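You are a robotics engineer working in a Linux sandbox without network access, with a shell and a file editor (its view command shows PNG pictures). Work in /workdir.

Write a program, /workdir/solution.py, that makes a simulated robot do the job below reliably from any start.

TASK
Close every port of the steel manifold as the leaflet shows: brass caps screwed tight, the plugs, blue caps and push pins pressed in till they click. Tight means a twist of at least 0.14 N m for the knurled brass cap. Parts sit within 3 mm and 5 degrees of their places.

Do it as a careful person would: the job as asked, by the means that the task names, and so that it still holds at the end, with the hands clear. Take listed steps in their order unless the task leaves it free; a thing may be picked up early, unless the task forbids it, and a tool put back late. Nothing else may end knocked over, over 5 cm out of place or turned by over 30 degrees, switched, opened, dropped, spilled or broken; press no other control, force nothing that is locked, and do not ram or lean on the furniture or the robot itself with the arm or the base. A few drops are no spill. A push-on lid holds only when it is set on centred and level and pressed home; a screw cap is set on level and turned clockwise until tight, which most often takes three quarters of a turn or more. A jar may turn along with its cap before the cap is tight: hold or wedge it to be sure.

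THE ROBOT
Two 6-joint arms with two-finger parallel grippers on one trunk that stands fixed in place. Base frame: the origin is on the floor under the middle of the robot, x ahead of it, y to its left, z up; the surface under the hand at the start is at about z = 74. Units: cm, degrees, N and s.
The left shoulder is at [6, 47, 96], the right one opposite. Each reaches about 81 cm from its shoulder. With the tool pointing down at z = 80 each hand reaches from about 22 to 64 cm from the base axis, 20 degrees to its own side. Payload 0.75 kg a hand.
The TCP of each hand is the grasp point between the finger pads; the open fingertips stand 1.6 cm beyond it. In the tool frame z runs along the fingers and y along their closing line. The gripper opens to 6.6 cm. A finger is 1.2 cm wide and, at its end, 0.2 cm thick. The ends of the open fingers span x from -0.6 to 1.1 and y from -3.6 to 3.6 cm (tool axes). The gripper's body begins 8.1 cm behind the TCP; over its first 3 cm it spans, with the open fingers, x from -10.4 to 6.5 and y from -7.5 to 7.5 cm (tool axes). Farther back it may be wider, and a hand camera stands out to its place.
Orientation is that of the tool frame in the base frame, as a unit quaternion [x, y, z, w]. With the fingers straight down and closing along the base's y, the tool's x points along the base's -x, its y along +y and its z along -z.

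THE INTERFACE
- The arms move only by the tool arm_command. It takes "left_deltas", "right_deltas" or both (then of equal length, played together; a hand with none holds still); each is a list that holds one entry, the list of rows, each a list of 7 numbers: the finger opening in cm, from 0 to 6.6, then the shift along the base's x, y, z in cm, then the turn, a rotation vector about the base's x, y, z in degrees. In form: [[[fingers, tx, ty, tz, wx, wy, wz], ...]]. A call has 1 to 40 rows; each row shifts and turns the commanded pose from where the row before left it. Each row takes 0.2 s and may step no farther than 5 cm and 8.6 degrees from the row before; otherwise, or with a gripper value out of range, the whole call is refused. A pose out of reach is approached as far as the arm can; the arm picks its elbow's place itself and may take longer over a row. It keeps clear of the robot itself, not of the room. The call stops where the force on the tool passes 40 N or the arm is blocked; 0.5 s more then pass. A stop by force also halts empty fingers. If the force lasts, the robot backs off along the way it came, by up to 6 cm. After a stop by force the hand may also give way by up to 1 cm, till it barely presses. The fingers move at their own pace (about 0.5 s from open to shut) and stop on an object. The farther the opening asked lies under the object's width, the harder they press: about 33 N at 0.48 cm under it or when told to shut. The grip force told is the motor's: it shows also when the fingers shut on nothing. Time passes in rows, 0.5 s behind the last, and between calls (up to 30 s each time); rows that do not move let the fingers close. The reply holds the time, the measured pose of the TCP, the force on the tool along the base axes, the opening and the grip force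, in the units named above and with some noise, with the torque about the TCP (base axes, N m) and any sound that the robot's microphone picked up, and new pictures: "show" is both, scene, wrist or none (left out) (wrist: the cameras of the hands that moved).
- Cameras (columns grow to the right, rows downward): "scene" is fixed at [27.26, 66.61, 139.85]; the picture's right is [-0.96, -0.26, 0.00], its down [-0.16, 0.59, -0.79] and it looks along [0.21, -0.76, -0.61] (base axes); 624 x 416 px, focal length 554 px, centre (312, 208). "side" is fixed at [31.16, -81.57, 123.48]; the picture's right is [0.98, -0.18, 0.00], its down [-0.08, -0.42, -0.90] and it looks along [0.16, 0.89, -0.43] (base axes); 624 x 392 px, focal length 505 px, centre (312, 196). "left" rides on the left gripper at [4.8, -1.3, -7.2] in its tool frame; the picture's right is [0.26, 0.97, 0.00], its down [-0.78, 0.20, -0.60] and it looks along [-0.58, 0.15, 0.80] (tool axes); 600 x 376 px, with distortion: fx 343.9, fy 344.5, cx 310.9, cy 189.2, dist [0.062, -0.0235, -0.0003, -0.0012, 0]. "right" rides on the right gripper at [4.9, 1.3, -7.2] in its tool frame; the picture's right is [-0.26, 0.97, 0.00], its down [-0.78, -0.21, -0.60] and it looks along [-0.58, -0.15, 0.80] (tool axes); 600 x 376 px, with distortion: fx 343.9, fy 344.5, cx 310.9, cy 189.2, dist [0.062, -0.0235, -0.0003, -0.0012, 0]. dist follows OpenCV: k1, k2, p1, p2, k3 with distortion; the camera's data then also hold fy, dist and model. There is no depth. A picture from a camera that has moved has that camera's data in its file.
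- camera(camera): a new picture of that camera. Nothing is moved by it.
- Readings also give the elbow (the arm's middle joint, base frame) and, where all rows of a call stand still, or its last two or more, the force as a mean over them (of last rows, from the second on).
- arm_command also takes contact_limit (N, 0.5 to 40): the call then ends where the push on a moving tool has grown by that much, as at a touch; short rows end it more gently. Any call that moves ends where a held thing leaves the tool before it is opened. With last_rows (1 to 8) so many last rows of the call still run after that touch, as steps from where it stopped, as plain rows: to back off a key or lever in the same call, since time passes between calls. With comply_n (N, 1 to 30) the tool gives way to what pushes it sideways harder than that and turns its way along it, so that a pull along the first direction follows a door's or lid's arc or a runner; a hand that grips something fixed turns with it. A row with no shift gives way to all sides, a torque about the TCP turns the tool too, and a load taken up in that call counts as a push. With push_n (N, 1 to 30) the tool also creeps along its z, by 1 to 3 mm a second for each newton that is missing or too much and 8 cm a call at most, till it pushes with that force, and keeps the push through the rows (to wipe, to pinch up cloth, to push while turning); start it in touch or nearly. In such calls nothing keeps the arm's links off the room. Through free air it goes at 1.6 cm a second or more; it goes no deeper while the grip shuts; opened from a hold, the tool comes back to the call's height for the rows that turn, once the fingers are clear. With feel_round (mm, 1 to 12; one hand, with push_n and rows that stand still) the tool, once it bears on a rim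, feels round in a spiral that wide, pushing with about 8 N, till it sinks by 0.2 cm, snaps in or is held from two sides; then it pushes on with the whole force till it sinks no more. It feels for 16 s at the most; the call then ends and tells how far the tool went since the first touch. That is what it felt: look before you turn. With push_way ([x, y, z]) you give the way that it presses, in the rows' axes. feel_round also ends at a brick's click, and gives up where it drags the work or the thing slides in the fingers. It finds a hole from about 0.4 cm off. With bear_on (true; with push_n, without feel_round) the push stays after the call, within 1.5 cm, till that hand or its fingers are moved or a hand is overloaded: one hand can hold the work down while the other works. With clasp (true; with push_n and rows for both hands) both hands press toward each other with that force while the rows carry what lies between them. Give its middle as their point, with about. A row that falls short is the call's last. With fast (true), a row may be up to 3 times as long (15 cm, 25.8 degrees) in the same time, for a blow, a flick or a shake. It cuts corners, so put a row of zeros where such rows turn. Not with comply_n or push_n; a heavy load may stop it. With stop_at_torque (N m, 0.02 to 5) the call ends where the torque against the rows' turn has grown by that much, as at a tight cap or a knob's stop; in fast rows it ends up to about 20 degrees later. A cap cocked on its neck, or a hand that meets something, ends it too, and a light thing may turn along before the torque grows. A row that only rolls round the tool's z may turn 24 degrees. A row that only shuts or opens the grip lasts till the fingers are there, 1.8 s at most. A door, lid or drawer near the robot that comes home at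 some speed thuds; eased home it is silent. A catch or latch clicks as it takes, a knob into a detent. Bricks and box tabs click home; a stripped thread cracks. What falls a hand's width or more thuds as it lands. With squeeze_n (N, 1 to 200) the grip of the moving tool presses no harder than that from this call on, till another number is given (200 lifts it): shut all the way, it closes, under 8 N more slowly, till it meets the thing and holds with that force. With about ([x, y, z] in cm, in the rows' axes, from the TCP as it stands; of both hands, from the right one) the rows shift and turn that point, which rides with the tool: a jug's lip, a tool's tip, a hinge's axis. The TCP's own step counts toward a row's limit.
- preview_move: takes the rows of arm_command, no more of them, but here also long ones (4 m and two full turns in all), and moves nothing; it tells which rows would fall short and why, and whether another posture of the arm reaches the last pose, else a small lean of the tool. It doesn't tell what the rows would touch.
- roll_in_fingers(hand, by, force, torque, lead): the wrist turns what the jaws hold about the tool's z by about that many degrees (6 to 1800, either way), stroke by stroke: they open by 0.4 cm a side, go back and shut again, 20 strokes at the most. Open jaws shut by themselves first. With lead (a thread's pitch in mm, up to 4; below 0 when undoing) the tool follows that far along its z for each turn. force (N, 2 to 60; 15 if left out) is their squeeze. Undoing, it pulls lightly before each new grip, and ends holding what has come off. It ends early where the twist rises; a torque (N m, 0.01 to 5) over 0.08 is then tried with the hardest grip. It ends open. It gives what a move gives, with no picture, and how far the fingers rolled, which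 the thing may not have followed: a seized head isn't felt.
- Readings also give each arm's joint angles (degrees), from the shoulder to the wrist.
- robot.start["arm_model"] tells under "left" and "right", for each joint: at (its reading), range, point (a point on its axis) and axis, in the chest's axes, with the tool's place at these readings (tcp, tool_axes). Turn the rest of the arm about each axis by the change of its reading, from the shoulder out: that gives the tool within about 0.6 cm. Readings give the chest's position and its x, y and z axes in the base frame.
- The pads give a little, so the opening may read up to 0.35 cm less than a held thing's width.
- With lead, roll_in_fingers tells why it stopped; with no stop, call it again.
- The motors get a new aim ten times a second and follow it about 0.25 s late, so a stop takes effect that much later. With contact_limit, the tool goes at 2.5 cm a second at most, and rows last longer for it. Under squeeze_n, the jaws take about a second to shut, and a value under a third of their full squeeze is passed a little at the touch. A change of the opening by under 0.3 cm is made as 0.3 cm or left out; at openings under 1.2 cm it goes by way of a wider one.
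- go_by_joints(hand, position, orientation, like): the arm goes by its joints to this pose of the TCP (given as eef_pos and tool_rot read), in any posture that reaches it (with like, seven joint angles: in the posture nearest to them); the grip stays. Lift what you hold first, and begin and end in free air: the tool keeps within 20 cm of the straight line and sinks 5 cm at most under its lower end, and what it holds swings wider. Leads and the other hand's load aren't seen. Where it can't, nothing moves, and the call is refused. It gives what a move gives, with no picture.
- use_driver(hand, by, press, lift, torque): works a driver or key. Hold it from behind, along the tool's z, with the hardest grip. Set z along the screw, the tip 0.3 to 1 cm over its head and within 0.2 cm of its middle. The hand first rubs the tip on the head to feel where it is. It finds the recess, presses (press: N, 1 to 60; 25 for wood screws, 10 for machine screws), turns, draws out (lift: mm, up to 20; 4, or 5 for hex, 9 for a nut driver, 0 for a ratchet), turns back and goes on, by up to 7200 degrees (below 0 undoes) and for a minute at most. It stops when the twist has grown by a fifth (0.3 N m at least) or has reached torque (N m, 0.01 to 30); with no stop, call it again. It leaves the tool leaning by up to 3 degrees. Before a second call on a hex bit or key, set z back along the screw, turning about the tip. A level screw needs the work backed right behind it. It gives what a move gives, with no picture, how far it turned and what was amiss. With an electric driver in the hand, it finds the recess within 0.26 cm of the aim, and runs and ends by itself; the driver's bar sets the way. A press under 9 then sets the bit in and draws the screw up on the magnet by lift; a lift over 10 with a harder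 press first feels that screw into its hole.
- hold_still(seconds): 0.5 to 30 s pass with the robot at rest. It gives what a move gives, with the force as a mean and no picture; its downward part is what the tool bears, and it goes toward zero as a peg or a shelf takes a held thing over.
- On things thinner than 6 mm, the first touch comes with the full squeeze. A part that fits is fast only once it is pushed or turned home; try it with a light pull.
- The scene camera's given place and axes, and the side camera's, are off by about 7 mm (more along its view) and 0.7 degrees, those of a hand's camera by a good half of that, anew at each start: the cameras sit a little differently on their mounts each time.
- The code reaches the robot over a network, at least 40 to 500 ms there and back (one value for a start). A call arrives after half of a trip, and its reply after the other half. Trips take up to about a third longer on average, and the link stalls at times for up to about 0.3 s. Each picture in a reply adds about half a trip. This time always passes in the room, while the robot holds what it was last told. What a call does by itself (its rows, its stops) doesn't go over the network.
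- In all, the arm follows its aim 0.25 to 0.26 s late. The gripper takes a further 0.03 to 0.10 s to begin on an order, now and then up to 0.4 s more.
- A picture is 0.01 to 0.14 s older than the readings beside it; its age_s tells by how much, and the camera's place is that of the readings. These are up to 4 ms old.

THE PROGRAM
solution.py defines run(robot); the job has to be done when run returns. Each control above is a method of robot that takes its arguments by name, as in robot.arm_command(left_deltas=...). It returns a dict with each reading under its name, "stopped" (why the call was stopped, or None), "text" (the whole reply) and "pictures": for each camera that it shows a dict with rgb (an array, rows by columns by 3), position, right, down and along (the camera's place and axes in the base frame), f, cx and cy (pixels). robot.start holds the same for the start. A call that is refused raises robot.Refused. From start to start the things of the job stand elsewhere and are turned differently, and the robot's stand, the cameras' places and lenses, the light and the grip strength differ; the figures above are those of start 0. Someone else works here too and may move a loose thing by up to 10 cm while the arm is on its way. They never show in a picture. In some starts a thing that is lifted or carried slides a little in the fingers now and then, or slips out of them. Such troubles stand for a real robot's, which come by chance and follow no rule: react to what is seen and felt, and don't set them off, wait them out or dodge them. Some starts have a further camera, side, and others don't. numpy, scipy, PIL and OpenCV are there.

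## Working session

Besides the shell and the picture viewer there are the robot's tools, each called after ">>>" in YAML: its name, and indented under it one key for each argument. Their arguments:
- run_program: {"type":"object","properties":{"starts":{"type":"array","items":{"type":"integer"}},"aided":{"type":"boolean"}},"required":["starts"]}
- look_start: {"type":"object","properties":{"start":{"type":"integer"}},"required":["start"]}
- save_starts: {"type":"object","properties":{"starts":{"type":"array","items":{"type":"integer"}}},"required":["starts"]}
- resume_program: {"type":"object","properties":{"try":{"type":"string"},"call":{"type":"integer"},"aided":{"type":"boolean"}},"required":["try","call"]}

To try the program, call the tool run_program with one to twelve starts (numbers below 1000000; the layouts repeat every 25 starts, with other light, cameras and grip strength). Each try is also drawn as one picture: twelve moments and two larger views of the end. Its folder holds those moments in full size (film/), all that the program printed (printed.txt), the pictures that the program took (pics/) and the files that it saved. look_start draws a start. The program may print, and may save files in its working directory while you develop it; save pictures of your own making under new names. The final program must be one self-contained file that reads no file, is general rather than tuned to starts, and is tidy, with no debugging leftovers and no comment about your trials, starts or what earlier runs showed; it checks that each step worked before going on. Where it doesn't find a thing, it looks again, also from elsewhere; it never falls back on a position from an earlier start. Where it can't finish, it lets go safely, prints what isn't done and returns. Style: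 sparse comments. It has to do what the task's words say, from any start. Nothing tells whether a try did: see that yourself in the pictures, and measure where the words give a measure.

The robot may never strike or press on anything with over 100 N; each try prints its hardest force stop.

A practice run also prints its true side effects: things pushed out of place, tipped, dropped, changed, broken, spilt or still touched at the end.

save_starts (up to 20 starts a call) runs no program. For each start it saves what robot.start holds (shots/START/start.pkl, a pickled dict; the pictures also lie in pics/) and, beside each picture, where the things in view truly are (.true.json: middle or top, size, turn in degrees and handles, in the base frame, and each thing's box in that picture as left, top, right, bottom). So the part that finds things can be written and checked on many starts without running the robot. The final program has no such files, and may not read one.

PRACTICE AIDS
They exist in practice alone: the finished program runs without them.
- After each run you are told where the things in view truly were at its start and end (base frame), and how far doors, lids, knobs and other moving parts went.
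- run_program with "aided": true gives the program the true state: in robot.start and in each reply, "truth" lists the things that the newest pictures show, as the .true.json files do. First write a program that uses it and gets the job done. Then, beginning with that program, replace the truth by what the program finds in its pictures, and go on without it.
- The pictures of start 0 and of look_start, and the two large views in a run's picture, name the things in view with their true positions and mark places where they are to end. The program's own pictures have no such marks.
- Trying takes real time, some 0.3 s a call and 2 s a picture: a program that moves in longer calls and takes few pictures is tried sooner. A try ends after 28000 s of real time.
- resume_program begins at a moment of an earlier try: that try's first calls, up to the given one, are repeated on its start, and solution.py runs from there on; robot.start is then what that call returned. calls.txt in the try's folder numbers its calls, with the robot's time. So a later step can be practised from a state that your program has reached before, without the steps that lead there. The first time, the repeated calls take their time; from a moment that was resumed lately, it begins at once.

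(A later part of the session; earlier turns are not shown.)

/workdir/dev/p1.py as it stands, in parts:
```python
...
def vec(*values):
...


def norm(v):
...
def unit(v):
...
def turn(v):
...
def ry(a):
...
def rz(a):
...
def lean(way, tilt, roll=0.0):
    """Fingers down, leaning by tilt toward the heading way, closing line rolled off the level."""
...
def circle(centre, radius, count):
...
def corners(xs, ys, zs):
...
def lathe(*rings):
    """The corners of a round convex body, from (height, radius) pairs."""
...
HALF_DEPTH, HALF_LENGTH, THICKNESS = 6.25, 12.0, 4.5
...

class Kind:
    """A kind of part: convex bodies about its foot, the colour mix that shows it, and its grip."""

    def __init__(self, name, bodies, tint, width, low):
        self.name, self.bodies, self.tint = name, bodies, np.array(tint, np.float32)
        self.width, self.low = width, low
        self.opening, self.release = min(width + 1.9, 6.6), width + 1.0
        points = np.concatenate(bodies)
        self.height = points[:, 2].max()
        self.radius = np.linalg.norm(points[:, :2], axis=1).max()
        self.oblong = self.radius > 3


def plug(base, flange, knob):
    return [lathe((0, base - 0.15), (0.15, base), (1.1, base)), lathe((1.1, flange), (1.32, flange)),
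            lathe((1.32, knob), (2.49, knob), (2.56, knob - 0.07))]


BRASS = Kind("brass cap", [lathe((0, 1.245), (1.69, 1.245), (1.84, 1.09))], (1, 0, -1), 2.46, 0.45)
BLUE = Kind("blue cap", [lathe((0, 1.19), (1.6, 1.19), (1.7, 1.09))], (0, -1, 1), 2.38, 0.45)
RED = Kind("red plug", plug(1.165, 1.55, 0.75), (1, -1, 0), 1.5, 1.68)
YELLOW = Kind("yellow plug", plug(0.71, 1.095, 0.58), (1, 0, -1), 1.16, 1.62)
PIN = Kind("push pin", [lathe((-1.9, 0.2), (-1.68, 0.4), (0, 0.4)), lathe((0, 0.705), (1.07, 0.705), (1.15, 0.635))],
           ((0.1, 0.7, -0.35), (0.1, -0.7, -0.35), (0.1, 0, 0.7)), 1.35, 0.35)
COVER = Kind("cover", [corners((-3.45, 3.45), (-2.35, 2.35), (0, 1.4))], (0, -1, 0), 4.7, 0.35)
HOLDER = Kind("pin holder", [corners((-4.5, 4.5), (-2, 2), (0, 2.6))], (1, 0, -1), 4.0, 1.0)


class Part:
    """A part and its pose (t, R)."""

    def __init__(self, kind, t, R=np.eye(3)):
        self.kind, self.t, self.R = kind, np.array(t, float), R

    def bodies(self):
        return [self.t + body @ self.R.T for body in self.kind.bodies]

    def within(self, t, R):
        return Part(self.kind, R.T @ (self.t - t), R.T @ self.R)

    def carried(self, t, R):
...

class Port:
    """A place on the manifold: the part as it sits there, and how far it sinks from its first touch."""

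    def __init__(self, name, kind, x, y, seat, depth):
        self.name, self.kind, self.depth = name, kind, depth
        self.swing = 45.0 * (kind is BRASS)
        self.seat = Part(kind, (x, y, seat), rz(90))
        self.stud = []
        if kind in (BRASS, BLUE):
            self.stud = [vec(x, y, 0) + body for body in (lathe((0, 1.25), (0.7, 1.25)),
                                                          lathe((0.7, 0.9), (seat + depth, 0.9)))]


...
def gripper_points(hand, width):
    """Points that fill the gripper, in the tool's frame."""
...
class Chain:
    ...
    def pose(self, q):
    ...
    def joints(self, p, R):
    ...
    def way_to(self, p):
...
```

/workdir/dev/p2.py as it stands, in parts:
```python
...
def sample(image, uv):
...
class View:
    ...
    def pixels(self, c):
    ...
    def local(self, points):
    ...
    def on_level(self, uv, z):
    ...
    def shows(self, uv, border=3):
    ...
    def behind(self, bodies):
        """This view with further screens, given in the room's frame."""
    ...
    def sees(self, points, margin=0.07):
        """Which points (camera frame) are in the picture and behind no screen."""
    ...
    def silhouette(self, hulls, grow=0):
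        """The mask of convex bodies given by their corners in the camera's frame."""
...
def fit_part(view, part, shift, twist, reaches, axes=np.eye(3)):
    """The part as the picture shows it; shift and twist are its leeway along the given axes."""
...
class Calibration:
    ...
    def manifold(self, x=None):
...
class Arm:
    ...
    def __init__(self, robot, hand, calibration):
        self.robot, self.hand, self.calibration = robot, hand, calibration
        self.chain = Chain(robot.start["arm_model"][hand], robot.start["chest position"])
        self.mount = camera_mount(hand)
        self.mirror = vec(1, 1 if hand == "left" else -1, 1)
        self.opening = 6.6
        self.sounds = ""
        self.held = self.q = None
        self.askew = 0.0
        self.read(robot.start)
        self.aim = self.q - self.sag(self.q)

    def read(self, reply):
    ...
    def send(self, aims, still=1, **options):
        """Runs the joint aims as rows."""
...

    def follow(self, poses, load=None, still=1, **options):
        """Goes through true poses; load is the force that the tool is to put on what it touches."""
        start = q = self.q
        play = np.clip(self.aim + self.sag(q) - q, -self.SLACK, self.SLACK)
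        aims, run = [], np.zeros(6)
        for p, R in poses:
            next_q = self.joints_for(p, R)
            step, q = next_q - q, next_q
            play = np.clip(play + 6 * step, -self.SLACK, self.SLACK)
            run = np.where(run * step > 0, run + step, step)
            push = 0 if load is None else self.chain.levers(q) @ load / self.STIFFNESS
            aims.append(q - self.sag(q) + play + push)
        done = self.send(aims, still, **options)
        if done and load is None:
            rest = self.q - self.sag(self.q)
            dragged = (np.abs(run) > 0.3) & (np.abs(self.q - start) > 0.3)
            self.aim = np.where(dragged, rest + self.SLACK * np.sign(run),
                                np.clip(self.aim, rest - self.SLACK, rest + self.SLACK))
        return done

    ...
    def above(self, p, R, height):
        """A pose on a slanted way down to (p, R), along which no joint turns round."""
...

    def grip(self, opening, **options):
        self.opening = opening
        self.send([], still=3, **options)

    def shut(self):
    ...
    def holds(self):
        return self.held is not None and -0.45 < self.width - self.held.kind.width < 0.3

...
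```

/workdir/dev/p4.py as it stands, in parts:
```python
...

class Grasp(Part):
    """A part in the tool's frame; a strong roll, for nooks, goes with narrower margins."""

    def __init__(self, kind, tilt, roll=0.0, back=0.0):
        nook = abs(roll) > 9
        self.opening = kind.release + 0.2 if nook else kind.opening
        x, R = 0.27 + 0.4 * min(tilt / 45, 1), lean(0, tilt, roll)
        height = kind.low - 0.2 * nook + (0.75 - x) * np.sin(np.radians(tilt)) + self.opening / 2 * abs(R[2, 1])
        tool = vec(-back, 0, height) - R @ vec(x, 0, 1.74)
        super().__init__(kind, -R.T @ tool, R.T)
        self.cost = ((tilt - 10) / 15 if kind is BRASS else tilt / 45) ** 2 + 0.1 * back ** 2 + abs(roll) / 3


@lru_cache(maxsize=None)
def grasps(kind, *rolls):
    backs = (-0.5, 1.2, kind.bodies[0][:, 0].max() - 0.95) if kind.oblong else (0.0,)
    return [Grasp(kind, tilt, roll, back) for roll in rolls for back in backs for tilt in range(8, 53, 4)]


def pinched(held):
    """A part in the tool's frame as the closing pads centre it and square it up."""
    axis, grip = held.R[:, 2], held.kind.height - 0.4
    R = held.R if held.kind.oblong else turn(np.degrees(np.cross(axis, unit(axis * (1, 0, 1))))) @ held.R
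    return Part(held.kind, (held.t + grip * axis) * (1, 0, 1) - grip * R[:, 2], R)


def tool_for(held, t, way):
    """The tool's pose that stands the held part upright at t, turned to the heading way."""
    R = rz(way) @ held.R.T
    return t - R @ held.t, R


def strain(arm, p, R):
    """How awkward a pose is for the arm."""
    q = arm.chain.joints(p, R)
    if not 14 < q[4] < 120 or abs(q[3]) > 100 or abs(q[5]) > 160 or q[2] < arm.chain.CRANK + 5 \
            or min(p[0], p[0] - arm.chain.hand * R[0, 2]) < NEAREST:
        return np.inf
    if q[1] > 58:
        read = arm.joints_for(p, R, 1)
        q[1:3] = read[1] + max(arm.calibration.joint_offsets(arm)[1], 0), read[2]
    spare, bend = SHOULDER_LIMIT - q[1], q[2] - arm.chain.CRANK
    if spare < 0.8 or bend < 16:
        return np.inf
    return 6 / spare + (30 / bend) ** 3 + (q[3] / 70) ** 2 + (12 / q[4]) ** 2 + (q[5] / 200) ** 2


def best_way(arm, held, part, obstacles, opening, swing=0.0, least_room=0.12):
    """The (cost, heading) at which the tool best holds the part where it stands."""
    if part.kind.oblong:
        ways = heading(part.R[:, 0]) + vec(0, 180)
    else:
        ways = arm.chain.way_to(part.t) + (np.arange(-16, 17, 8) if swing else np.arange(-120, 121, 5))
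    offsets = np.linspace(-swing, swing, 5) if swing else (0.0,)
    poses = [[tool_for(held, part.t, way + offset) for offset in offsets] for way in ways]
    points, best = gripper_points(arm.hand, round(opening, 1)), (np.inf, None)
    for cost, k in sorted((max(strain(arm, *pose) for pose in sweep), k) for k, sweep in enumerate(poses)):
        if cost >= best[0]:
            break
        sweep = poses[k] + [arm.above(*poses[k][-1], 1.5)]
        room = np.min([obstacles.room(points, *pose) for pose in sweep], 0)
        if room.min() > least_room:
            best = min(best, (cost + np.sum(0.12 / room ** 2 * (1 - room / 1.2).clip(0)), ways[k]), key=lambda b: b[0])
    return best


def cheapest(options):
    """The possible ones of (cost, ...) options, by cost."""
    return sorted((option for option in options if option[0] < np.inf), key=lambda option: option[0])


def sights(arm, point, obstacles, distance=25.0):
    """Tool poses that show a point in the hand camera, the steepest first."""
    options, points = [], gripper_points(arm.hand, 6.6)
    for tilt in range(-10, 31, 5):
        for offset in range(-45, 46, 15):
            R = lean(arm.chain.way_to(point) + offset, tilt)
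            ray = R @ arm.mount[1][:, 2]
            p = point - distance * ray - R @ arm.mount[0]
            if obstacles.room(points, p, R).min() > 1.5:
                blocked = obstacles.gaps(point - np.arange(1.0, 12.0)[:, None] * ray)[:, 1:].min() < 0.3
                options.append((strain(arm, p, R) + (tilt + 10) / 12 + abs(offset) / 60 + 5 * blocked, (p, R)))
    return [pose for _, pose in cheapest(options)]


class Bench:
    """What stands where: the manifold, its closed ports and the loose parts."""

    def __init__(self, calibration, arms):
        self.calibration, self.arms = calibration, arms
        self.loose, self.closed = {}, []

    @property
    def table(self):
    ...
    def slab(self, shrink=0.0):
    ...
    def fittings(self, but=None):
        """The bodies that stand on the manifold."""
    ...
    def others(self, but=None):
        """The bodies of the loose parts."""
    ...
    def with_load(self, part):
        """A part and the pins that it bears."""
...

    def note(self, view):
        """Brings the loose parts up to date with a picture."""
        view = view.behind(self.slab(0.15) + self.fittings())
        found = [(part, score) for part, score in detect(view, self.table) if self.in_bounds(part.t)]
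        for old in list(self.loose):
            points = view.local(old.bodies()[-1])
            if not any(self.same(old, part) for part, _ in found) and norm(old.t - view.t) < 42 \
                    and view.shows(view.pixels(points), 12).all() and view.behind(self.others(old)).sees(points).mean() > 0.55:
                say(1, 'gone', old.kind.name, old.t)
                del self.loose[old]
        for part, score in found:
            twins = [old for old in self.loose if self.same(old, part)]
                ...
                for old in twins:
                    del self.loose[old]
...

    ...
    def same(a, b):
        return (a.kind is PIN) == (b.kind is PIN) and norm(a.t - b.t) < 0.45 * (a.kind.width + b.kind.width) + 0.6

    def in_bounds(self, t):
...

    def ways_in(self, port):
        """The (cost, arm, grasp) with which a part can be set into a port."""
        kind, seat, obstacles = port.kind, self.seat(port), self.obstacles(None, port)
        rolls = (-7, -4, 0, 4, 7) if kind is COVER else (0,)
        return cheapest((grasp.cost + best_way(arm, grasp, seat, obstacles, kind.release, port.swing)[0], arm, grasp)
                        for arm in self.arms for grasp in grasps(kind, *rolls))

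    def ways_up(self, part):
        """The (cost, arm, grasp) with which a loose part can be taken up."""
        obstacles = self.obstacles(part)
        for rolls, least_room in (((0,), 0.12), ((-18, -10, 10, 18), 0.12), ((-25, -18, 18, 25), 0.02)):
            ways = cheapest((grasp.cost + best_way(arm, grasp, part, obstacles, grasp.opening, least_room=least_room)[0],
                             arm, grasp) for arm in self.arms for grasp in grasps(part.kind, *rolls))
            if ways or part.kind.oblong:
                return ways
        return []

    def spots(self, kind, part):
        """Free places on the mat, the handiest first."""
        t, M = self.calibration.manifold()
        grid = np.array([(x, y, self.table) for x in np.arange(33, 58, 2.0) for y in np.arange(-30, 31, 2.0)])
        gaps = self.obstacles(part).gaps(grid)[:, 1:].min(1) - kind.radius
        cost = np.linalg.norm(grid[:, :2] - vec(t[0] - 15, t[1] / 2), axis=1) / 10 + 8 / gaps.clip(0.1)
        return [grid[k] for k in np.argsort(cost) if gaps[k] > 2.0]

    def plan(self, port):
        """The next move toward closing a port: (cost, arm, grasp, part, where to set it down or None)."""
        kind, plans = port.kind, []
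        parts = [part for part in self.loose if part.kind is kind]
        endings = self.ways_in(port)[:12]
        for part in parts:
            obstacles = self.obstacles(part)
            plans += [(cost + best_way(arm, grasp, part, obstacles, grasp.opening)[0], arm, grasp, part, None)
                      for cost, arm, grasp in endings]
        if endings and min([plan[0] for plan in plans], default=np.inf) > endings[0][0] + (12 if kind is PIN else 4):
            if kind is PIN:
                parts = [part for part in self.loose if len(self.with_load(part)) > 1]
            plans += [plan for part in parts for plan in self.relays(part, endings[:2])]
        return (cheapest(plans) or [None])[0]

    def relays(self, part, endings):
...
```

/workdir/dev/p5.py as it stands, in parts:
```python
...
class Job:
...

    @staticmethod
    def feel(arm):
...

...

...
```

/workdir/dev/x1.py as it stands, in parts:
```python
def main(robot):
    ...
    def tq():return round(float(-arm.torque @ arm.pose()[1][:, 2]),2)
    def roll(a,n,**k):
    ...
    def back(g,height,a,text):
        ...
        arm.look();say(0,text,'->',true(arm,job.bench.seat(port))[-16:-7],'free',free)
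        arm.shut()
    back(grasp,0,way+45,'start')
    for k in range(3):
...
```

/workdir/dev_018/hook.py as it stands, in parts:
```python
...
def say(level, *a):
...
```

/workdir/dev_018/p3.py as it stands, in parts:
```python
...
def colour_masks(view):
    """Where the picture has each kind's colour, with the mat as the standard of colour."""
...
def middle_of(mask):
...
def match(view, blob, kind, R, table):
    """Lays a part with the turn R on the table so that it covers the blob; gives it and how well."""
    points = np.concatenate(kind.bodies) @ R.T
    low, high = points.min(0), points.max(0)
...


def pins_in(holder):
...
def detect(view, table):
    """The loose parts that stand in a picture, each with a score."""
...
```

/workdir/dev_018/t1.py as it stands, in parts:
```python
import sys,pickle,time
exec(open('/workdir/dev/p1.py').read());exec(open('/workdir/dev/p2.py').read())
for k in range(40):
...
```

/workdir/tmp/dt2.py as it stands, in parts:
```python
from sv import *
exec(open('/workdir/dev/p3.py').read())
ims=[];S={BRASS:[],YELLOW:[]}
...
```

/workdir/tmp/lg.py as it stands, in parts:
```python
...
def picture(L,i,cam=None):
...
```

```bash
cd /workdir; python3 - <<'EOF'
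s=open('dev/x1.py').read()
a=s.index("    back(grasp,0,way+45,'start')")
s=s[:a].replace("        arm.shut()\n","")+'''    back(grasp,0,way+45,'start');arm.shut()
    arm.follow([tool_for(grasp, seat, way + swing - angle) for angle in np.arange(5,56,5)], still=2)
    back(grasp,0,way+15,'part')
    g=grasp
    for sq in (6,6,10,10,14,14,18,18,22,22,26,26,200,200):
        arm.grip(0.0,squeeze_n=sq);arm.send([],still=6)
        roll(12,4);a=tq();roll(12,4);back(g,0,way+15,f'sq {sq} {a} {tq()} {arm.reply[arm.hand+"_gripper_force"]}')
'''
open('dev/x1.py','w').write(s)
EOF
dev/mk p1.py p2.py p3.py p4.py p5.py state.py x1.py
```

```text
(no output)
```

>>> resume_program:
  try: "019_start106"
  call: 325
  aided: true

```text
start 106: the program ran to its end; ended at 961 s after 155 calls; force stops 0; side effects: none; picture: runs/023_start106/film.png
truly, at the start (base frame, cm): valve face cover middle [55.3, 21.2, 74.7], turned -72.0 degrees; large port plug middle [65.5, -16.4, 75.3], turned -98.0 degrees; large port plug middle [67.8, -25.0, 75.3], turned -96.0 degrees; small port plug middle [49.6, -16.8, 75.3], turned -96.0 degrees; small port plug middle [57.3, -19.3, 75.3], turned -113.0 degrees; small port plug middle [68.1, -29.9, 75.3], turned -58.0 degrees; thread cap middle [37.0, -7.9, 74.8], turned -92.0 degrees; thread cap middle [36.2, -15.5, 74.8], turned -94.0 degrees; knurled brass cap middle [38.3, 15.4, 74.9], turned -55.0 degrees; knurled brass cap middle [39.8, 26.2, 74.9], turned -55.0 degrees; push pin middle [64.2, 21.3, 76.2], turned -94.0 degrees; push pin middle [64.0, 16.9, 76.2], turned -94.0 degrees; steel manifold middle [55.7, 1.0, 77.3], turned -90.0 degrees; push pin holder middle [64.1, 19.1, 75.3], turned -94.0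 degrees
truly, at the end (base frame, cm): valve face cover middle [55.3, 21.2, 74.7], turned -72.0 degrees; large port plug middle [65.5, -16.4, 75.3], turned -98.0 degrees; large port plug middle [67.8, -25.0, 75.3], turned -96.0 degrees; small port plug middle [49.6, -16.8, 75.3], turned -96.0 degrees; small port plug middle [57.3, -19.3, 75.3], turned -113.0 degrees; small port plug middle [68.1, -29.9, 75.3], turned -58.0 degrees; thread cap middle [37.0, -7.9, 74.8], turned -92.0 degrees; thread cap middle [36.2, -15.5, 74.8], turned -94.0 degrees; knurled brass cap middle [52.5, 10.6, 80.2], turned -3.0 degrees; knurled brass cap middle [52.5, -8.6, 80.2], turned -50.0 degrees; push pin middle [64.2, 21.3, 76.2], turned -94.0 degrees; push pin middle [64.0, 16.9, 76.2], turned -94.0 degrees; steel manifold middle [55.7, 1.0, 77.3], turned -90.0 degrees; leaflet middle [80.1, 1.2, 87.3], turned -91.0 degrees; push pin holder middle [64.1, 19.1, 75.3], turned -94.0 degrees; penetrating oil can middle [87.7, -35.0, 82.1], turned -80.0 degrees
[6] start ->  yaw 36.0 free 0.03
[15] part -> yaw -15.0 free 0.06
[25] sq 6 0.19 0.2 8.2 -> yaw -30.0 free 0.04
[35] sq 6 0.2 0.12 7.1 -> yaw -32.0 free 0.07
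[45] sq 10 0.21 0.18 11.3 -> yaw -32.0 free 0.04
[55] sq 10 0.21 0.16 11.6 -> yaw -33.0 free 0.08
[65] sq 14 0.18 0.22 14.1 -> yaw -34.0 free 0.12
[75] sq 14 0.17 0.19 13.8 -> yaw -36.0 free 0.08
[85] sq 18 0.32 0.19 17.4 -> yaw -36.0 free 0.04
[95] sq 18 0.24 0.22 17.7 -> yaw -36.0 free 0.06
[105] sq 22 0.32 0.2 21.0 -> yaw -38.0 free 0.1
[115] sq 22 0.26 0.33 22.2 -> yaw -40.0 free 0.05
[125] sq 26 0.22 0.25 26.9 -> yaw -42.0 free 0.07
[135] sq 26 0.25 0.33 26.7 -> yaw -42.0 free 0.05
[145] sq 200 0.33 0.4 33.3 -> yaw -46.0 free 0.07
[155] sq 200 0.35 0.38 32.5 -> yaw -50.0 free 0.09
calls 155 cpu 1
```

```bash
cd /workdir; python3 - <<'EOF'
def sub(f,a,b,n=1):
    s=open(f).read(); assert s.count(a)>=1,(f,a); open(f,'w').write(s.replace(a,b) if n==0 else s.replace(a,b,n))
def between(f,a,b,new):
    s=open(f).read(); i=s.index(a); j=s.index(b,i) if b else len(s); open(f,'w').write(s[:i]+new+s[j:])
between('dev/p1.py','class Kind:','class Port:','''class Kind:
    """A kind of part.

    bodies are convex and stand about its foot; tint is the colour mix that shows it. It is gripped
    across width, the fingertips low over its foot. Fallen, it lies at one of the tilts in rests,
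    and is gripped at the height waist.
    """

    def __init__(self, name, bodies, tint, width, low, waist, rests):
        self.name, self.bodies, self.tint = name, bodies, np.array(tint, np.float32)
        self.width, self.low, self.waist, self.rests = width, low, waist, rests
        self.points = np.concatenate(bodies)
        self.girth, self.height = 2 * self.points[:, 1].max(), self.points[:, 2].max()
        self.radius = np.linalg.norm(self.points[:, :2], axis=1).max()
        self.oblong = self.radius > 3


def cap(radius, height, bevel):
    return [lathe((0, radius), (height - bevel, radius), (height, radius - bevel))]


def plug(base, flange, knob):
    return [lathe((0, base - 0.15), (0.15, base), (1.1, base)), lathe((1.1, flange), (1.32, flange)),
            lathe((1.32, knob), (2.49, knob), (2.56, knob - 0.07))]


BRASS = Kind("brass cap", cap(1.245, 1.84, 0.15), (1, 0, -1), 2.46, 0.45, 0.92, (0, 90, 180))
BLUE = Kind("blue cap", cap(1.19, 1.7, 0.1), (0, -1, 1), 2.38, 0.45, 0.9, (0, 90, 180))
RED = Kind("red plug", plug(1.165, 1.55, 0.75), (1, -1, 0), 1.5, 1.68, 1.21, (0, 68, 124, 180))
YELLOW = Kind("yellow plug", plug(0.71, 1.095, 0.58), (1, 0, -1), 1.16, 1.62, 1.21, (0, 68, 114, 180))
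PIN = Kind("push pin", [lathe((-1.9, 0.2), (-1.68, 0.4), (0, 0.4))] + cap(0.705, 1.15, 0.08),
           ((0.1, 0.7, -0.35), (0.1, -0.7, -0.35), (0.1, 0, 0.7)), 1.35, 0.35, 0.55, (80, 90, 180))
COVER = Kind("cover", [corners((-3.45, 3.45), (-2.35, 2.35), (0, 1.4))], (0, -1, 0), 4.7, 0.35, 0.7, (0, 90, 180))
HOLDER = Kind("pin holder", [corners((-4.5, 4.5), (-2, 2), (0, 2.6))], (1, 0, -1), 4.0, 1.0, 1.3, (0,))


class Part:
    """A part and its pose (t, R)."""

    def __init__(self, kind, t, R=np.eye(3)):
        self.kind, self.t, self.R = kind, np.array(t, float), R

    @property
    def middle(self):
        return self.t + self.kind.waist * self.R[:, 2]

    @property
    def tilt(self):
        return float(np.degrees(np.arccos(np.clip(self.R[2, 2], -1, 1))))

    def bodies(self):
        return [self.t + body @ self.R.T for body in self.kind.bodies]

    def within(self, t, R):
        return Part(self.kind, R.T @ (self.t - t), R.T @ self.R)

    def carried(self, t, R):
        return Part(self.kind, t + R @ self.t, R @ self.R)


def resting(kind, spot, R):
    """A part with the turn R that touches the level of a spot from above."""
    return Part(kind, spot - np.r_[kind.waist * R[:2, 2], (kind.points @ R[2]).min()], R)


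''')
sub('dev/p2.py','''        self.held = self.q = None
        self.askew = 0.0
''','''        self.held = self.grasp = self.q = None
''')
sub('dev/p2.py',"self.width - self.held.kind.width < 0.3","self.width - self.grasp.width < 0.3")
sub('dev/p2.py','''    def follow(self, poses, load=None, still=1, **options):
        """Goes through true poses; load is the force that the tool is to put on what it touches."""''','''    def follow(self, poses, load=None, still=1, **options):
        """Goes through true poses; load is the force that the tool is to put on what it touches."""''')
sub('dev/p2.py','''    def grip(self, opening, **options):''','''    def twist(self, angle):
        """Rolls the wrist clockwise and gives the torque that this meets."""
        self.send([self.aim + vec(0, 0, 0, 0, 0, angle * k / 3) for k in (1, 2, 3)], still=2)
        return float(-self.torque @ self.pose()[1][:, 2])

    def grip(self, opening, **options):''')

open('dev/p3.py','a').write('''

def patches(view, kind, ground):
    """The blobs of a kind's colour that lie on the mat or within the mask ground."""
    masks = colour_masks(view)[0]
    mask = masks[kind].view(np.uint8)
    mask = cv2.morphologyEx(mask, cv2.MORPH_OPEN, np.ones((5, 5) if kind.oblong else (3, 3), np.uint8))
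    mask = cv2.morphologyEx(mask, cv2.MORPH_CLOSE, np.ones((3, 3), np.uint8))
    for contour in cv2.findContours(mask, cv2.RETR_EXTERNAL, cv2.CHAIN_APPROX_SIMPLE)[0]:
        if cv2.contourArea(contour) > 50:
            blob = cv2.drawContours(np.zeros_like(mask), [contour], 0, 1, -1)
            ring = (cv2.dilate(blob, np.ones((11, 11), np.uint8)) > blob) & ~view.hidden
            if ring.any() and (masks[None] | ground)[ring].mean() > 0.3:
                yield (blob > 0) & ~view.hidden


def crossing(looks):
    """Where the sight lines to the blobs of (view, blob) pairs meet."""
    rays = [unit(view.on_level(middle_of(blob), 0)[0] - view.t) for view, blob in looks]
    across = [np.eye(3) - np.outer(ray, ray) for ray in rays]
    return np.linalg.solve(sum(across), sum(A @ view.t for A, (view, _) in zip(across, looks)))


def shows_bore(view, part):
    """How plainly the end of a cap that faces the camera is its foot (above 0) or its top (below 0)."""
    part = fit_part(view, part, (0.1, 0.1, 0.05), (0.01,) * 3, (4, 3, 2))[0]
    facing = part.R[:, 2] @ unit(view.t - part.middle)
    centre = vec(0, 0, part.kind.height * (facing > 0))
    face = view.local(part.t + np.concatenate([circle(centre, r, 16)[0] for r in (0.3, 0.55, 0.8, 1.0)]) @ part.R.T)
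    uv = view.pixels(face)[view.sees(face)]
    if abs(facing) < 0.3 or len(uv) < 40:
        return 0.0
    shade = np.log(sample(view.rgb, uv).max(-1) + 10)
    unevenness = np.abs(shade - np.median(shade)).mean()
    say(1, 'bore', facing, unevenness)
    return -facing * np.clip(np.log(unevenness / 0.07 + 1e-3), -1, 1)


def pose_of(kind, looks, floors):
    """The (part, score) that best explains the blobs of (view, blob) pairs."""
    height = crossing(looks)[2] - min(kind.girth, kind.height + 0.3) / 2
    floor = min(floors + [height], key=lambda z: abs(z - height) or 0.8)

    def matches(angles):
        return [match(view, blob, kind, rz(angles[0]) @ ry(angles[1]), floor) for view, blob in looks]

    def score(angles):
        return np.mean([score for _, score in matches(angles)]) - angles[1] * 1e-5

    best = max(((way, tilt) for tilt in range(0, 181, 15) for way in range(0, 360, 20)
                if kind.oblong or 0 < tilt < 180 or not way), key=score)
    for step in (8, 4):
        best = max(((best[0] + a, np.clip(best[1] + b, 0, 180)) for a in (-step, 0, step) for b in (-step, 0, step)), key=score)
    rest = min(kind.rests, key=lambda tilt: abs(tilt - best[1]))
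    say(1, 'pose', height, floor, best, score(best), rest, score((best[0], rest)))
    if score((best[0], rest)) > score(best) - 0.04:
        best = best[0], rest
    seen = [part for part, _ in matches(best)]
    part = Part(kind, np.mean([part.t for part in seen], 0), seen[0].R)
    if kind in (BRASS, BLUE) and sum(shows_bore(view, one) for (view, _), one in zip(looks, seen)) < 0:
        part = Part(kind, part.t + kind.height * part.R[:, 2], rz(best[0] + 180) @ ry(180 - best[1]))
    return part, score(best)
''')
sub('dev/p3.py',"points = np.concatenate(kind.bodies) @ R.T","points = kind.points @ R.T")

between('dev/p4.py','class Grasp(','def strain','''class Grasp(Part):
    """An upright part in the tool's frame; a strong roll, for nooks, goes with narrower margins."""

    def __init__(self, kind, tilt, roll=0.0, back=0.0):
        nook = abs(roll) > 9
        self.width, self.opening = kind.width, min(kind.width + (1.2 if nook else 1.9), 6.6)
        x, R = 0.27 + 0.4 * min(tilt / 45, 1), lean(0, tilt, roll)
        height = kind.low - 0.2 * nook + (0.75 - x) * np.sin(np.radians(tilt)) + self.opening / 2 * abs(R[2, 1])
        super().__init__(kind, vec(x, 0, 1.74) - R.T @ vec(-back, 0, height), R.T)
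        self.pivot = kind.height - 0.4
        self.cost = ((tilt - 10) / 15 if kind is BRASS else tilt / 45) ** 2 + 0.1 * back ** 2 + abs(roll) / 3


class Clasp(Part):
    """A fallen part in the tool's frame, with its waist between the fingertips."""

    def __init__(self, kind, tilt):
        R = lean(0, tilt).T
        super().__init__(kind, vec(0.25, 0, 1.38) - kind.waist * R[:, 2], R)
        self.width, self.opening, self.pivot, self.cost = kind.girth, min(kind.girth + 1.6, 6.6), kind.waist, 0.0


@lru_cache(maxsize=None)
def grasps(kind, *rolls):
    backs = (-0.5, 1.2, kind.points[:, 0].max() - 0.95) if kind.oblong else (0.0,)
    return [Grasp(kind, tilt, roll, back) for roll in rolls for back in backs for tilt in range(8, 53, 4)]


def pinched(held, pivot):
    """A part in the tool's frame as the closing pads centre it and square it up."""
    axis = held.R[:, 2]
    R = held.R if held.kind.oblong else turn(np.degrees(np.cross(axis, unit(axis * (1, 0, 1))))) @ held.R
    return Part(held.kind, (held.t + pivot * axis) * (1, 0, 1) - pivot * R[:, 2], R)


def tool_for(held, t, R):
    """The tool's pose that gives the held part the pose (t, R)."""
    tool = R @ held.R.T
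    return t - tool @ held.t, tool


''')
between('dev/p4.py','def best_way(','def cheapest','''def best_stance(arm, held, part, obstacles, opening, swing=0.0, least_room=0.12):
    """The (cost, turn) that the tool best holds the part with, of the turns that leave it as it is."""
    if part.kind.oblong or 5 < part.tilt < 175:
        stances = [part.R, part.R @ rz(180)]
    else:
        ways = arm.chain.way_to(part.t) + (np.arange(-16, 17, 8) if swing else np.arange(-120, 121, 5))
        stances = [rz(way) @ ry(180 * (part.tilt > 90)) for way in ways]
    offsets = np.linspace(-swing, swing, 5) if swing else (0.0,)
    poses = [[tool_for(held, part.t, rz(offset) @ R) for offset in offsets] for R in stances]
    points, best = gripper_points(arm.hand, round(opening, 1)), (np.inf, None)
    for cost, k in sorted((max(strain(arm, *pose) for pose in sweep), k) for k, sweep in enumerate(poses)):
        if cost >= best[0]:
            break
        sweep = poses[k] + [arm.above(*poses[k][-1], 1.5)]
        room = np.min([obstacles.room(points, *pose) for pose in sweep], 0)
        if room.min() > least_room:
            best = min(best, (cost + np.sum(0.12 / room ** 2 * (1 - room / 1.2).clip(0)), stances[k]), key=lambda b: b[0])
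    return best


''')
sub('dev/p4.py','''    q = arm.chain.joints(p, R)
    if not 14''','''    if R[2, 2] > -0.5:
        return np.inf
    q = arm.chain.joints(p, R)
    if not 14''')
between('dev/p4.py','def sights(','class Bench','''def sights(arm, point, obstacles, best_tilt=-10, best_offset=0, distance=25.0):
    """The (cost, arm, tool pose) that show a point in the hand camera."""
    options, points = [], gripper_points(arm.hand, 6.6)
    for tilt in range(-10, 41, 5):
        for offset in range(-60, 61, 15):
            R = lean(arm.chain.way_to(point) + offset, tilt)
            ray = R @ arm.mount[1][:, 2]
            p = point - distance * ray - R @ arm.mount[0]
            cost = strain(arm, p, R) + abs(tilt - best_tilt) / 12 + abs(offset - best_offset) / 40
            if cost < np.inf and obstacles.room(points, p, R).min() > 1.5:
                blocked = obstacles.gaps(point - np.arange(1.5, 12.0)[:, None] * ray)[:, 1:].min() < 0.3
                options.append((cost + 5 * blocked, arm, (p, R)))
    return cheapest(options)


''')
between('dev/p4.py','    def note(self','    @staticmethod','''    def fallen(self, part):
        """Whether a part is not simply standing on the mat or in the holder."""
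        return part.tilt > 5 or part.t[2] > self.table + HOLDER.height + 0.5

    def note(self, view):
        """Brings the standing parts up to date with a picture."""
        fallen = [part for part in self.loose if self.fallen(part)]
        view = view.behind(self.slab(0.15) + self.fittings() + [body for part in fallen for body in part.bodies()])
        found = [(part, score) for part, score in detect(view, self.table)
                 if self.in_bounds(part.t) and not any(self.same(part, other) for other in fallen)]
        for old in [part for part in self.loose if part not in fallen]:
            points = view.local(old.bodies()[-1])
            if not any(self.same(old, part) for part, _ in found) and norm(old.t - view.t) < 42 \\
                    and view.shows(view.pixels(points), 12).all() and view.behind(self.others(old)).sees(points).mean() > 0.55:
                say(1, 'gone', old.kind.name, old.t)
                del self.loose[old]
        for part, score in found:
            twins = [old for old in self.loose if self.same(old, part)]
            if score > 0.72 and all(score > self.loose[old] - 0.05 or norm(old.t - part.t) > 0.8 for old in twins):
                for old in twins:
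                    del self.loose[old]
                self.loose[part] = score

    def strays(self, view, kind):
        """The (place, view, blob) of what has a kind's colour and size, and is no part that is known."""
        t, M = self.calibration.manifold()
        known = [part for part in self.loose if not (kind is PIN and part.kind is HOLDER)]
        view = view.behind(self.fittings() + [body for part in known for body in part.bodies()] + self.slab() * (kind is PIN))
        ground = view.silhouette([view.local(body) for body in self.slab() + self.others()])
        for blob in patches(view, kind, ground):
            place = view.on_level(middle_of(blob), t[2] + kind.waist)[0]
            on_top = np.all(np.abs((place - t) @ M)[:2] < (HALF_DEPTH, HALF_LENGTH)) and (blob & ground).sum() > 0.4 * blob.sum()
            if not on_top:
                place = view.on_level(middle_of(blob), self.table + kind.waist)[0]
            size = np.sqrt(blob.sum()) * norm(place - view.t) / view.focal[0] / kind.radius
            if 0.8 < size < 3.4 and self.in_bounds(place):
                seen = view if on_top or view.sees(view.local(place[None]))[0] else view.behind(self.slab())
                yield place, seen, blob

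''')
sub('dev/p4.py',"norm(a.t - b.t) < 0.45","norm(a.middle - b.middle) < 0.45")
between('dev/p4.py','    def ways_in(',None,'''    def ways_in(self, port):
        """The (cost, arm, grasp) with which a part can be set into a port."""
        kind, seat, obstacles = port.kind, self.seat(port), self.obstacles(None, port)
        rolls = (-7, -4, 0, 4, 7) if kind is COVER else (0,)
        return cheapest((grasp.cost + best_stance(arm, grasp, seat, obstacles, grasp.width + 1, port.swing)[0], arm, grasp)
                        for arm in self.arms for grasp in grasps(kind, *rolls))

    def ways_up(self, part):
        """The (cost, arm, grasp) with which a loose part can be taken up; the tight ways only where no other works."""
        kind, obstacles = part.kind, self.obstacles(part)
        if part.tilt > 5:
            clasps = [Clasp(kind, tilt) for tilt in range(-180, 180, 5)]
            tiers = (clasps, 0.1), (clasps, 0.02)
        elif kind.oblong:
            tiers = (grasps(kind, 0), 0.12), (grasps(kind, -7, 7), 0.05)
        else:
            tiers = (grasps(kind, 0), 0.12), (grasps(kind, -18, -10, 10, 18), 0.12), (grasps(kind, -25, -18, 18, 25), 0.02)
        for choice, room in tiers:
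            ways = cheapest((grasp.cost + best_stance(arm, grasp, part, obstacles, grasp.opening, 0, room)[0], arm, grasp)
                            for arm in self.arms for grasp in choice)
            if ways:
                return ways
        return []

    def spots(self, kind, part):
        """Free places on the mat, the handiest first."""
        t, M = self.calibration.manifold()
        grid = np.array([(x, y, self.table) for x in np.arange(33, 58, 2.0) for y in np.arange(-30, 31, 2.0)])
        gaps = self.obstacles(part).gaps(grid)[:, 1:].min(1) - kind.radius
        cost = np.linalg.norm(grid[:, :2] - vec(t[0] - 15, t[1] / 2), axis=1) / 10 + 8 / gaps.clip(0.1)
        return [grid[k] for k in np.argsort(cost) if gaps[k] > 2.0]

    def plan(self, port):
        """The next move toward closing a port: (cost, arm, grasp, part, where to set it down or None)."""
        kind = port.kind
        parts = [part for part in self.loose if part.kind is kind]
        for part in parts:
            if part.tilt > (100 if kind is PIN else 5) or self.fallen(part) and kind is not PIN:
                return (cheapest(self.turnings(part)) or [None])[0]
        endings, plans = self.ways_in(port)[:12], []
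        for part in parts:
            obstacles = self.obstacles(part)
            plans += [(cost + best_stance(arm, grasp, part, obstacles, grasp.opening)[0], arm, grasp, part, None)
                      for cost, arm, grasp in endings]
        if endings and min([plan[0] for plan in plans], default=np.inf) > endings[0][0] + (12 if kind is PIN else 4):
            if kind is PIN:
                parts = [part for part in parts if self.fallen(part)] \\
                    + [part for part in self.loose if len(self.with_load(part)) > 1]
            plans += [plan for part in parts for plan in self.relays(part, endings[:12 if part.kind is PIN else 2])]
        return (cheapest(plans) or [None])[0]

    def relays(self, part, endings):
        """Plans that first carry a part to where one of the endings can take it, or its pins, up."""
        kind, obstacles, plans, starts = part.kind, self.obstacles(part), [], self.ways_up(part)[:3]
        turns = [rz(yaw) @ part.R for yaw in {COVER: range(0, 180, 15), PIN: range(0, 360, 20)}.get(kind, (0,))]
        for spot in self.spots(kind, part)[:150 if starts else 0]:
            for there in (resting(kind, spot, R) for R in turns):
                rest = max(min(cost + best_stance(arm, grasp, wanted, obstacles, grasp.opening)[0] for cost, arm, grasp in endings)
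                           for wanted in (pins_in(there) if kind is HOLDER else [there]))
                if rest < np.inf:
                    plans += [(3 + rest + cost + best_stance(arm, grasp, there, obstacles, grasp.width + 1)[0] / 2,
                               arm, grasp, part, there) for cost, arm, grasp in starts]
            if len({tuple(plan[4].middle.round(1)) for plan in plans if plan[0] < np.inf}) >= (25 if kind is COVER else 8):
                break
        return plans

    def turnings(self, part):
        """Plans that lay a fallen part on a free spot, turned as far toward upright as one grasp allows."""
        kind, obstacles, starts = part.kind, self.obstacles(part), self.ways_up(part)
        spots = self.spots(kind, part)[:16:4]
        for rest in kind.rests:
            plans = []
            for short in (0, 10, 20) if kind in (BRASS, BLUE) else (0, 8):
                for spot in spots:
                    for yaw in range(0, 360, 20) if rest + short or kind.oblong else (0,):
                        there = resting(kind, spot, rz(yaw) @ ry(rest + short))
                        plans += [((short / 8) ** 2 + cost + best_stance(arm, grasp, there, obstacles, grasp.width + 1)[0],
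                                   arm, grasp, part, there) for cost, arm, grasp in starts]
            if cheapest(plans):
                return plans
        return []
''')
EOF
grep -n "way" dev/p5.py | head -60
```

```text
11:# Aims round a port: away from the shoulder, and sideways.
27:        """Takes the tool to a pose, over whatever stands in the way, with the other arm parked."""
36:            self.fly(arm, p, lean(arm.chain.way_to(p), 0))
74:            R = lean(arm.chain.way_to(p) + swing * arm.mirror[1], tilt)
93:        for place, way, tilt in SURVEY_POSES:
94:            self.travel(arm, (vec(*place) + shift) * arm.mirror, lean(way * arm.mirror[1], tilt))
124:        for leeway, reaches in ((1, (6, 4, 3, 2)), (2.5, (20, 12, 6, 3, 2))):
125:            seen, fit = fit_part(view, arm.held.carried(p, R), leeway * vec(0.15, 0.03, 0.15),
126:                                 leeway * vec(arm.askew, 4, arm.askew), reaches, R)
130:        say(1, 'held', leeway, fit.hits, fit.share, fit.x, 'at', seen.t, true(arm, seen))
141:    def way_for(self, arm, held, part, obstacles, opening, swing=0.0):
142:        way = best_way(arm, held, part, obstacles, opening, swing, 0.02)[1]
143:        if way is None:
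145:        return way
150:        way = self.way_for(arm, grasp, part, bench.obstacles(part), grasp.opening)
151:        seen, leeway = Part(kind, part.t, rz(way)), 0.5
153:        self.travel(arm, *arm.above(*tool_for(grasp, seen.t, way), 5))
160:            new, fit = fit_part(view, start, (leeway, leeway, 0.06), (0.01, 0.01, 10 * leeway if kind.oblong else 0.01),
161:                                (20, 12, 6, 3, 2) if leeway > 0.3 else (8, 5, 3, 2))
163:            if fit.share > (0.5 if leeway > 0.3 else 0.4) and fit.hits >= 15:
164:                seen, leeway = new, leeway / 2.5
165:            elif height < 2 and (leeway > 0.3 or fit.share < 0.2):
181:    def descend(self, arm, place, way, heights, port=None):
184:            arm.sink(*tool_for(arm.held, place(), way), [height])
186:        arm.sink(*tool_for(arm.held, place(), way), [0])
198:        way = self.way_for(arm, arm.held, there, self.bench.obstacles(), kind.release)
199:        self.travel(arm, *arm.above(*tool_for(arm.held, there.t, way), 4.4))
200:        self.descend(arm, lambda: there.t, way, (2.5, 1, 0.4))
201:        arm.move(tool_for(arm.held, there.t - 0.1 * UP, way), still=2)
209:    def lower(self, arm, port, way, offset):
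213:            arm.move(tool_for(arm.held, seat + level * UP, way), still=2)
218:    def press(self, arm, port, way, offset, forces):
220:        p, R = tool_for(arm.held, self.bench.seat(port).t + offset, way)
229:    def enter(self, arm, port, way):
232:        outward = rz(arm.chain.way_to(bench.seat(port).t))
233:        self.travel(arm, *arm.above(*tool_for(arm.held, bench.seat(port).t + port.depth * UP, way), 4.4))
236:            self.descend(arm, lambda: bench.seat(port).t + offset + port.depth * UP, way,
240:            self.lower(arm, port, way, offset)
241:            self.press(arm, port, way, offset, (2, 5, 8) if kind in (RED, YELLOW) else (2, 5))
256:    def screw(self, arm, port, way):
264:                arm.move(*[tool_for(grasp, seat + (height + lift) * UP, way + swing * share)
266:                arm.sink(*tool_for(grasp, seat + height * UP, way + swing), (0.4, 0))
271:            arm.follow([tool_for(grasp, seat + max(height - PITCH * angle / 360, 0) * UP, way + swing - angle)
289:            way = self.way_for(arm, arm.held, bench.seat(port), bench.obstacles(None, port), kind.release, port.swing)
290:            self.enter(arm, port, way + port.swing)
292:                self.press(arm, port, way, np.zeros(3), range(8, 28 + 3 * attempt, 3))
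293:            if kind is COVER or (self.screw(arm, port, way) if kind is BRASS else "snap" in arm.sounds):
```

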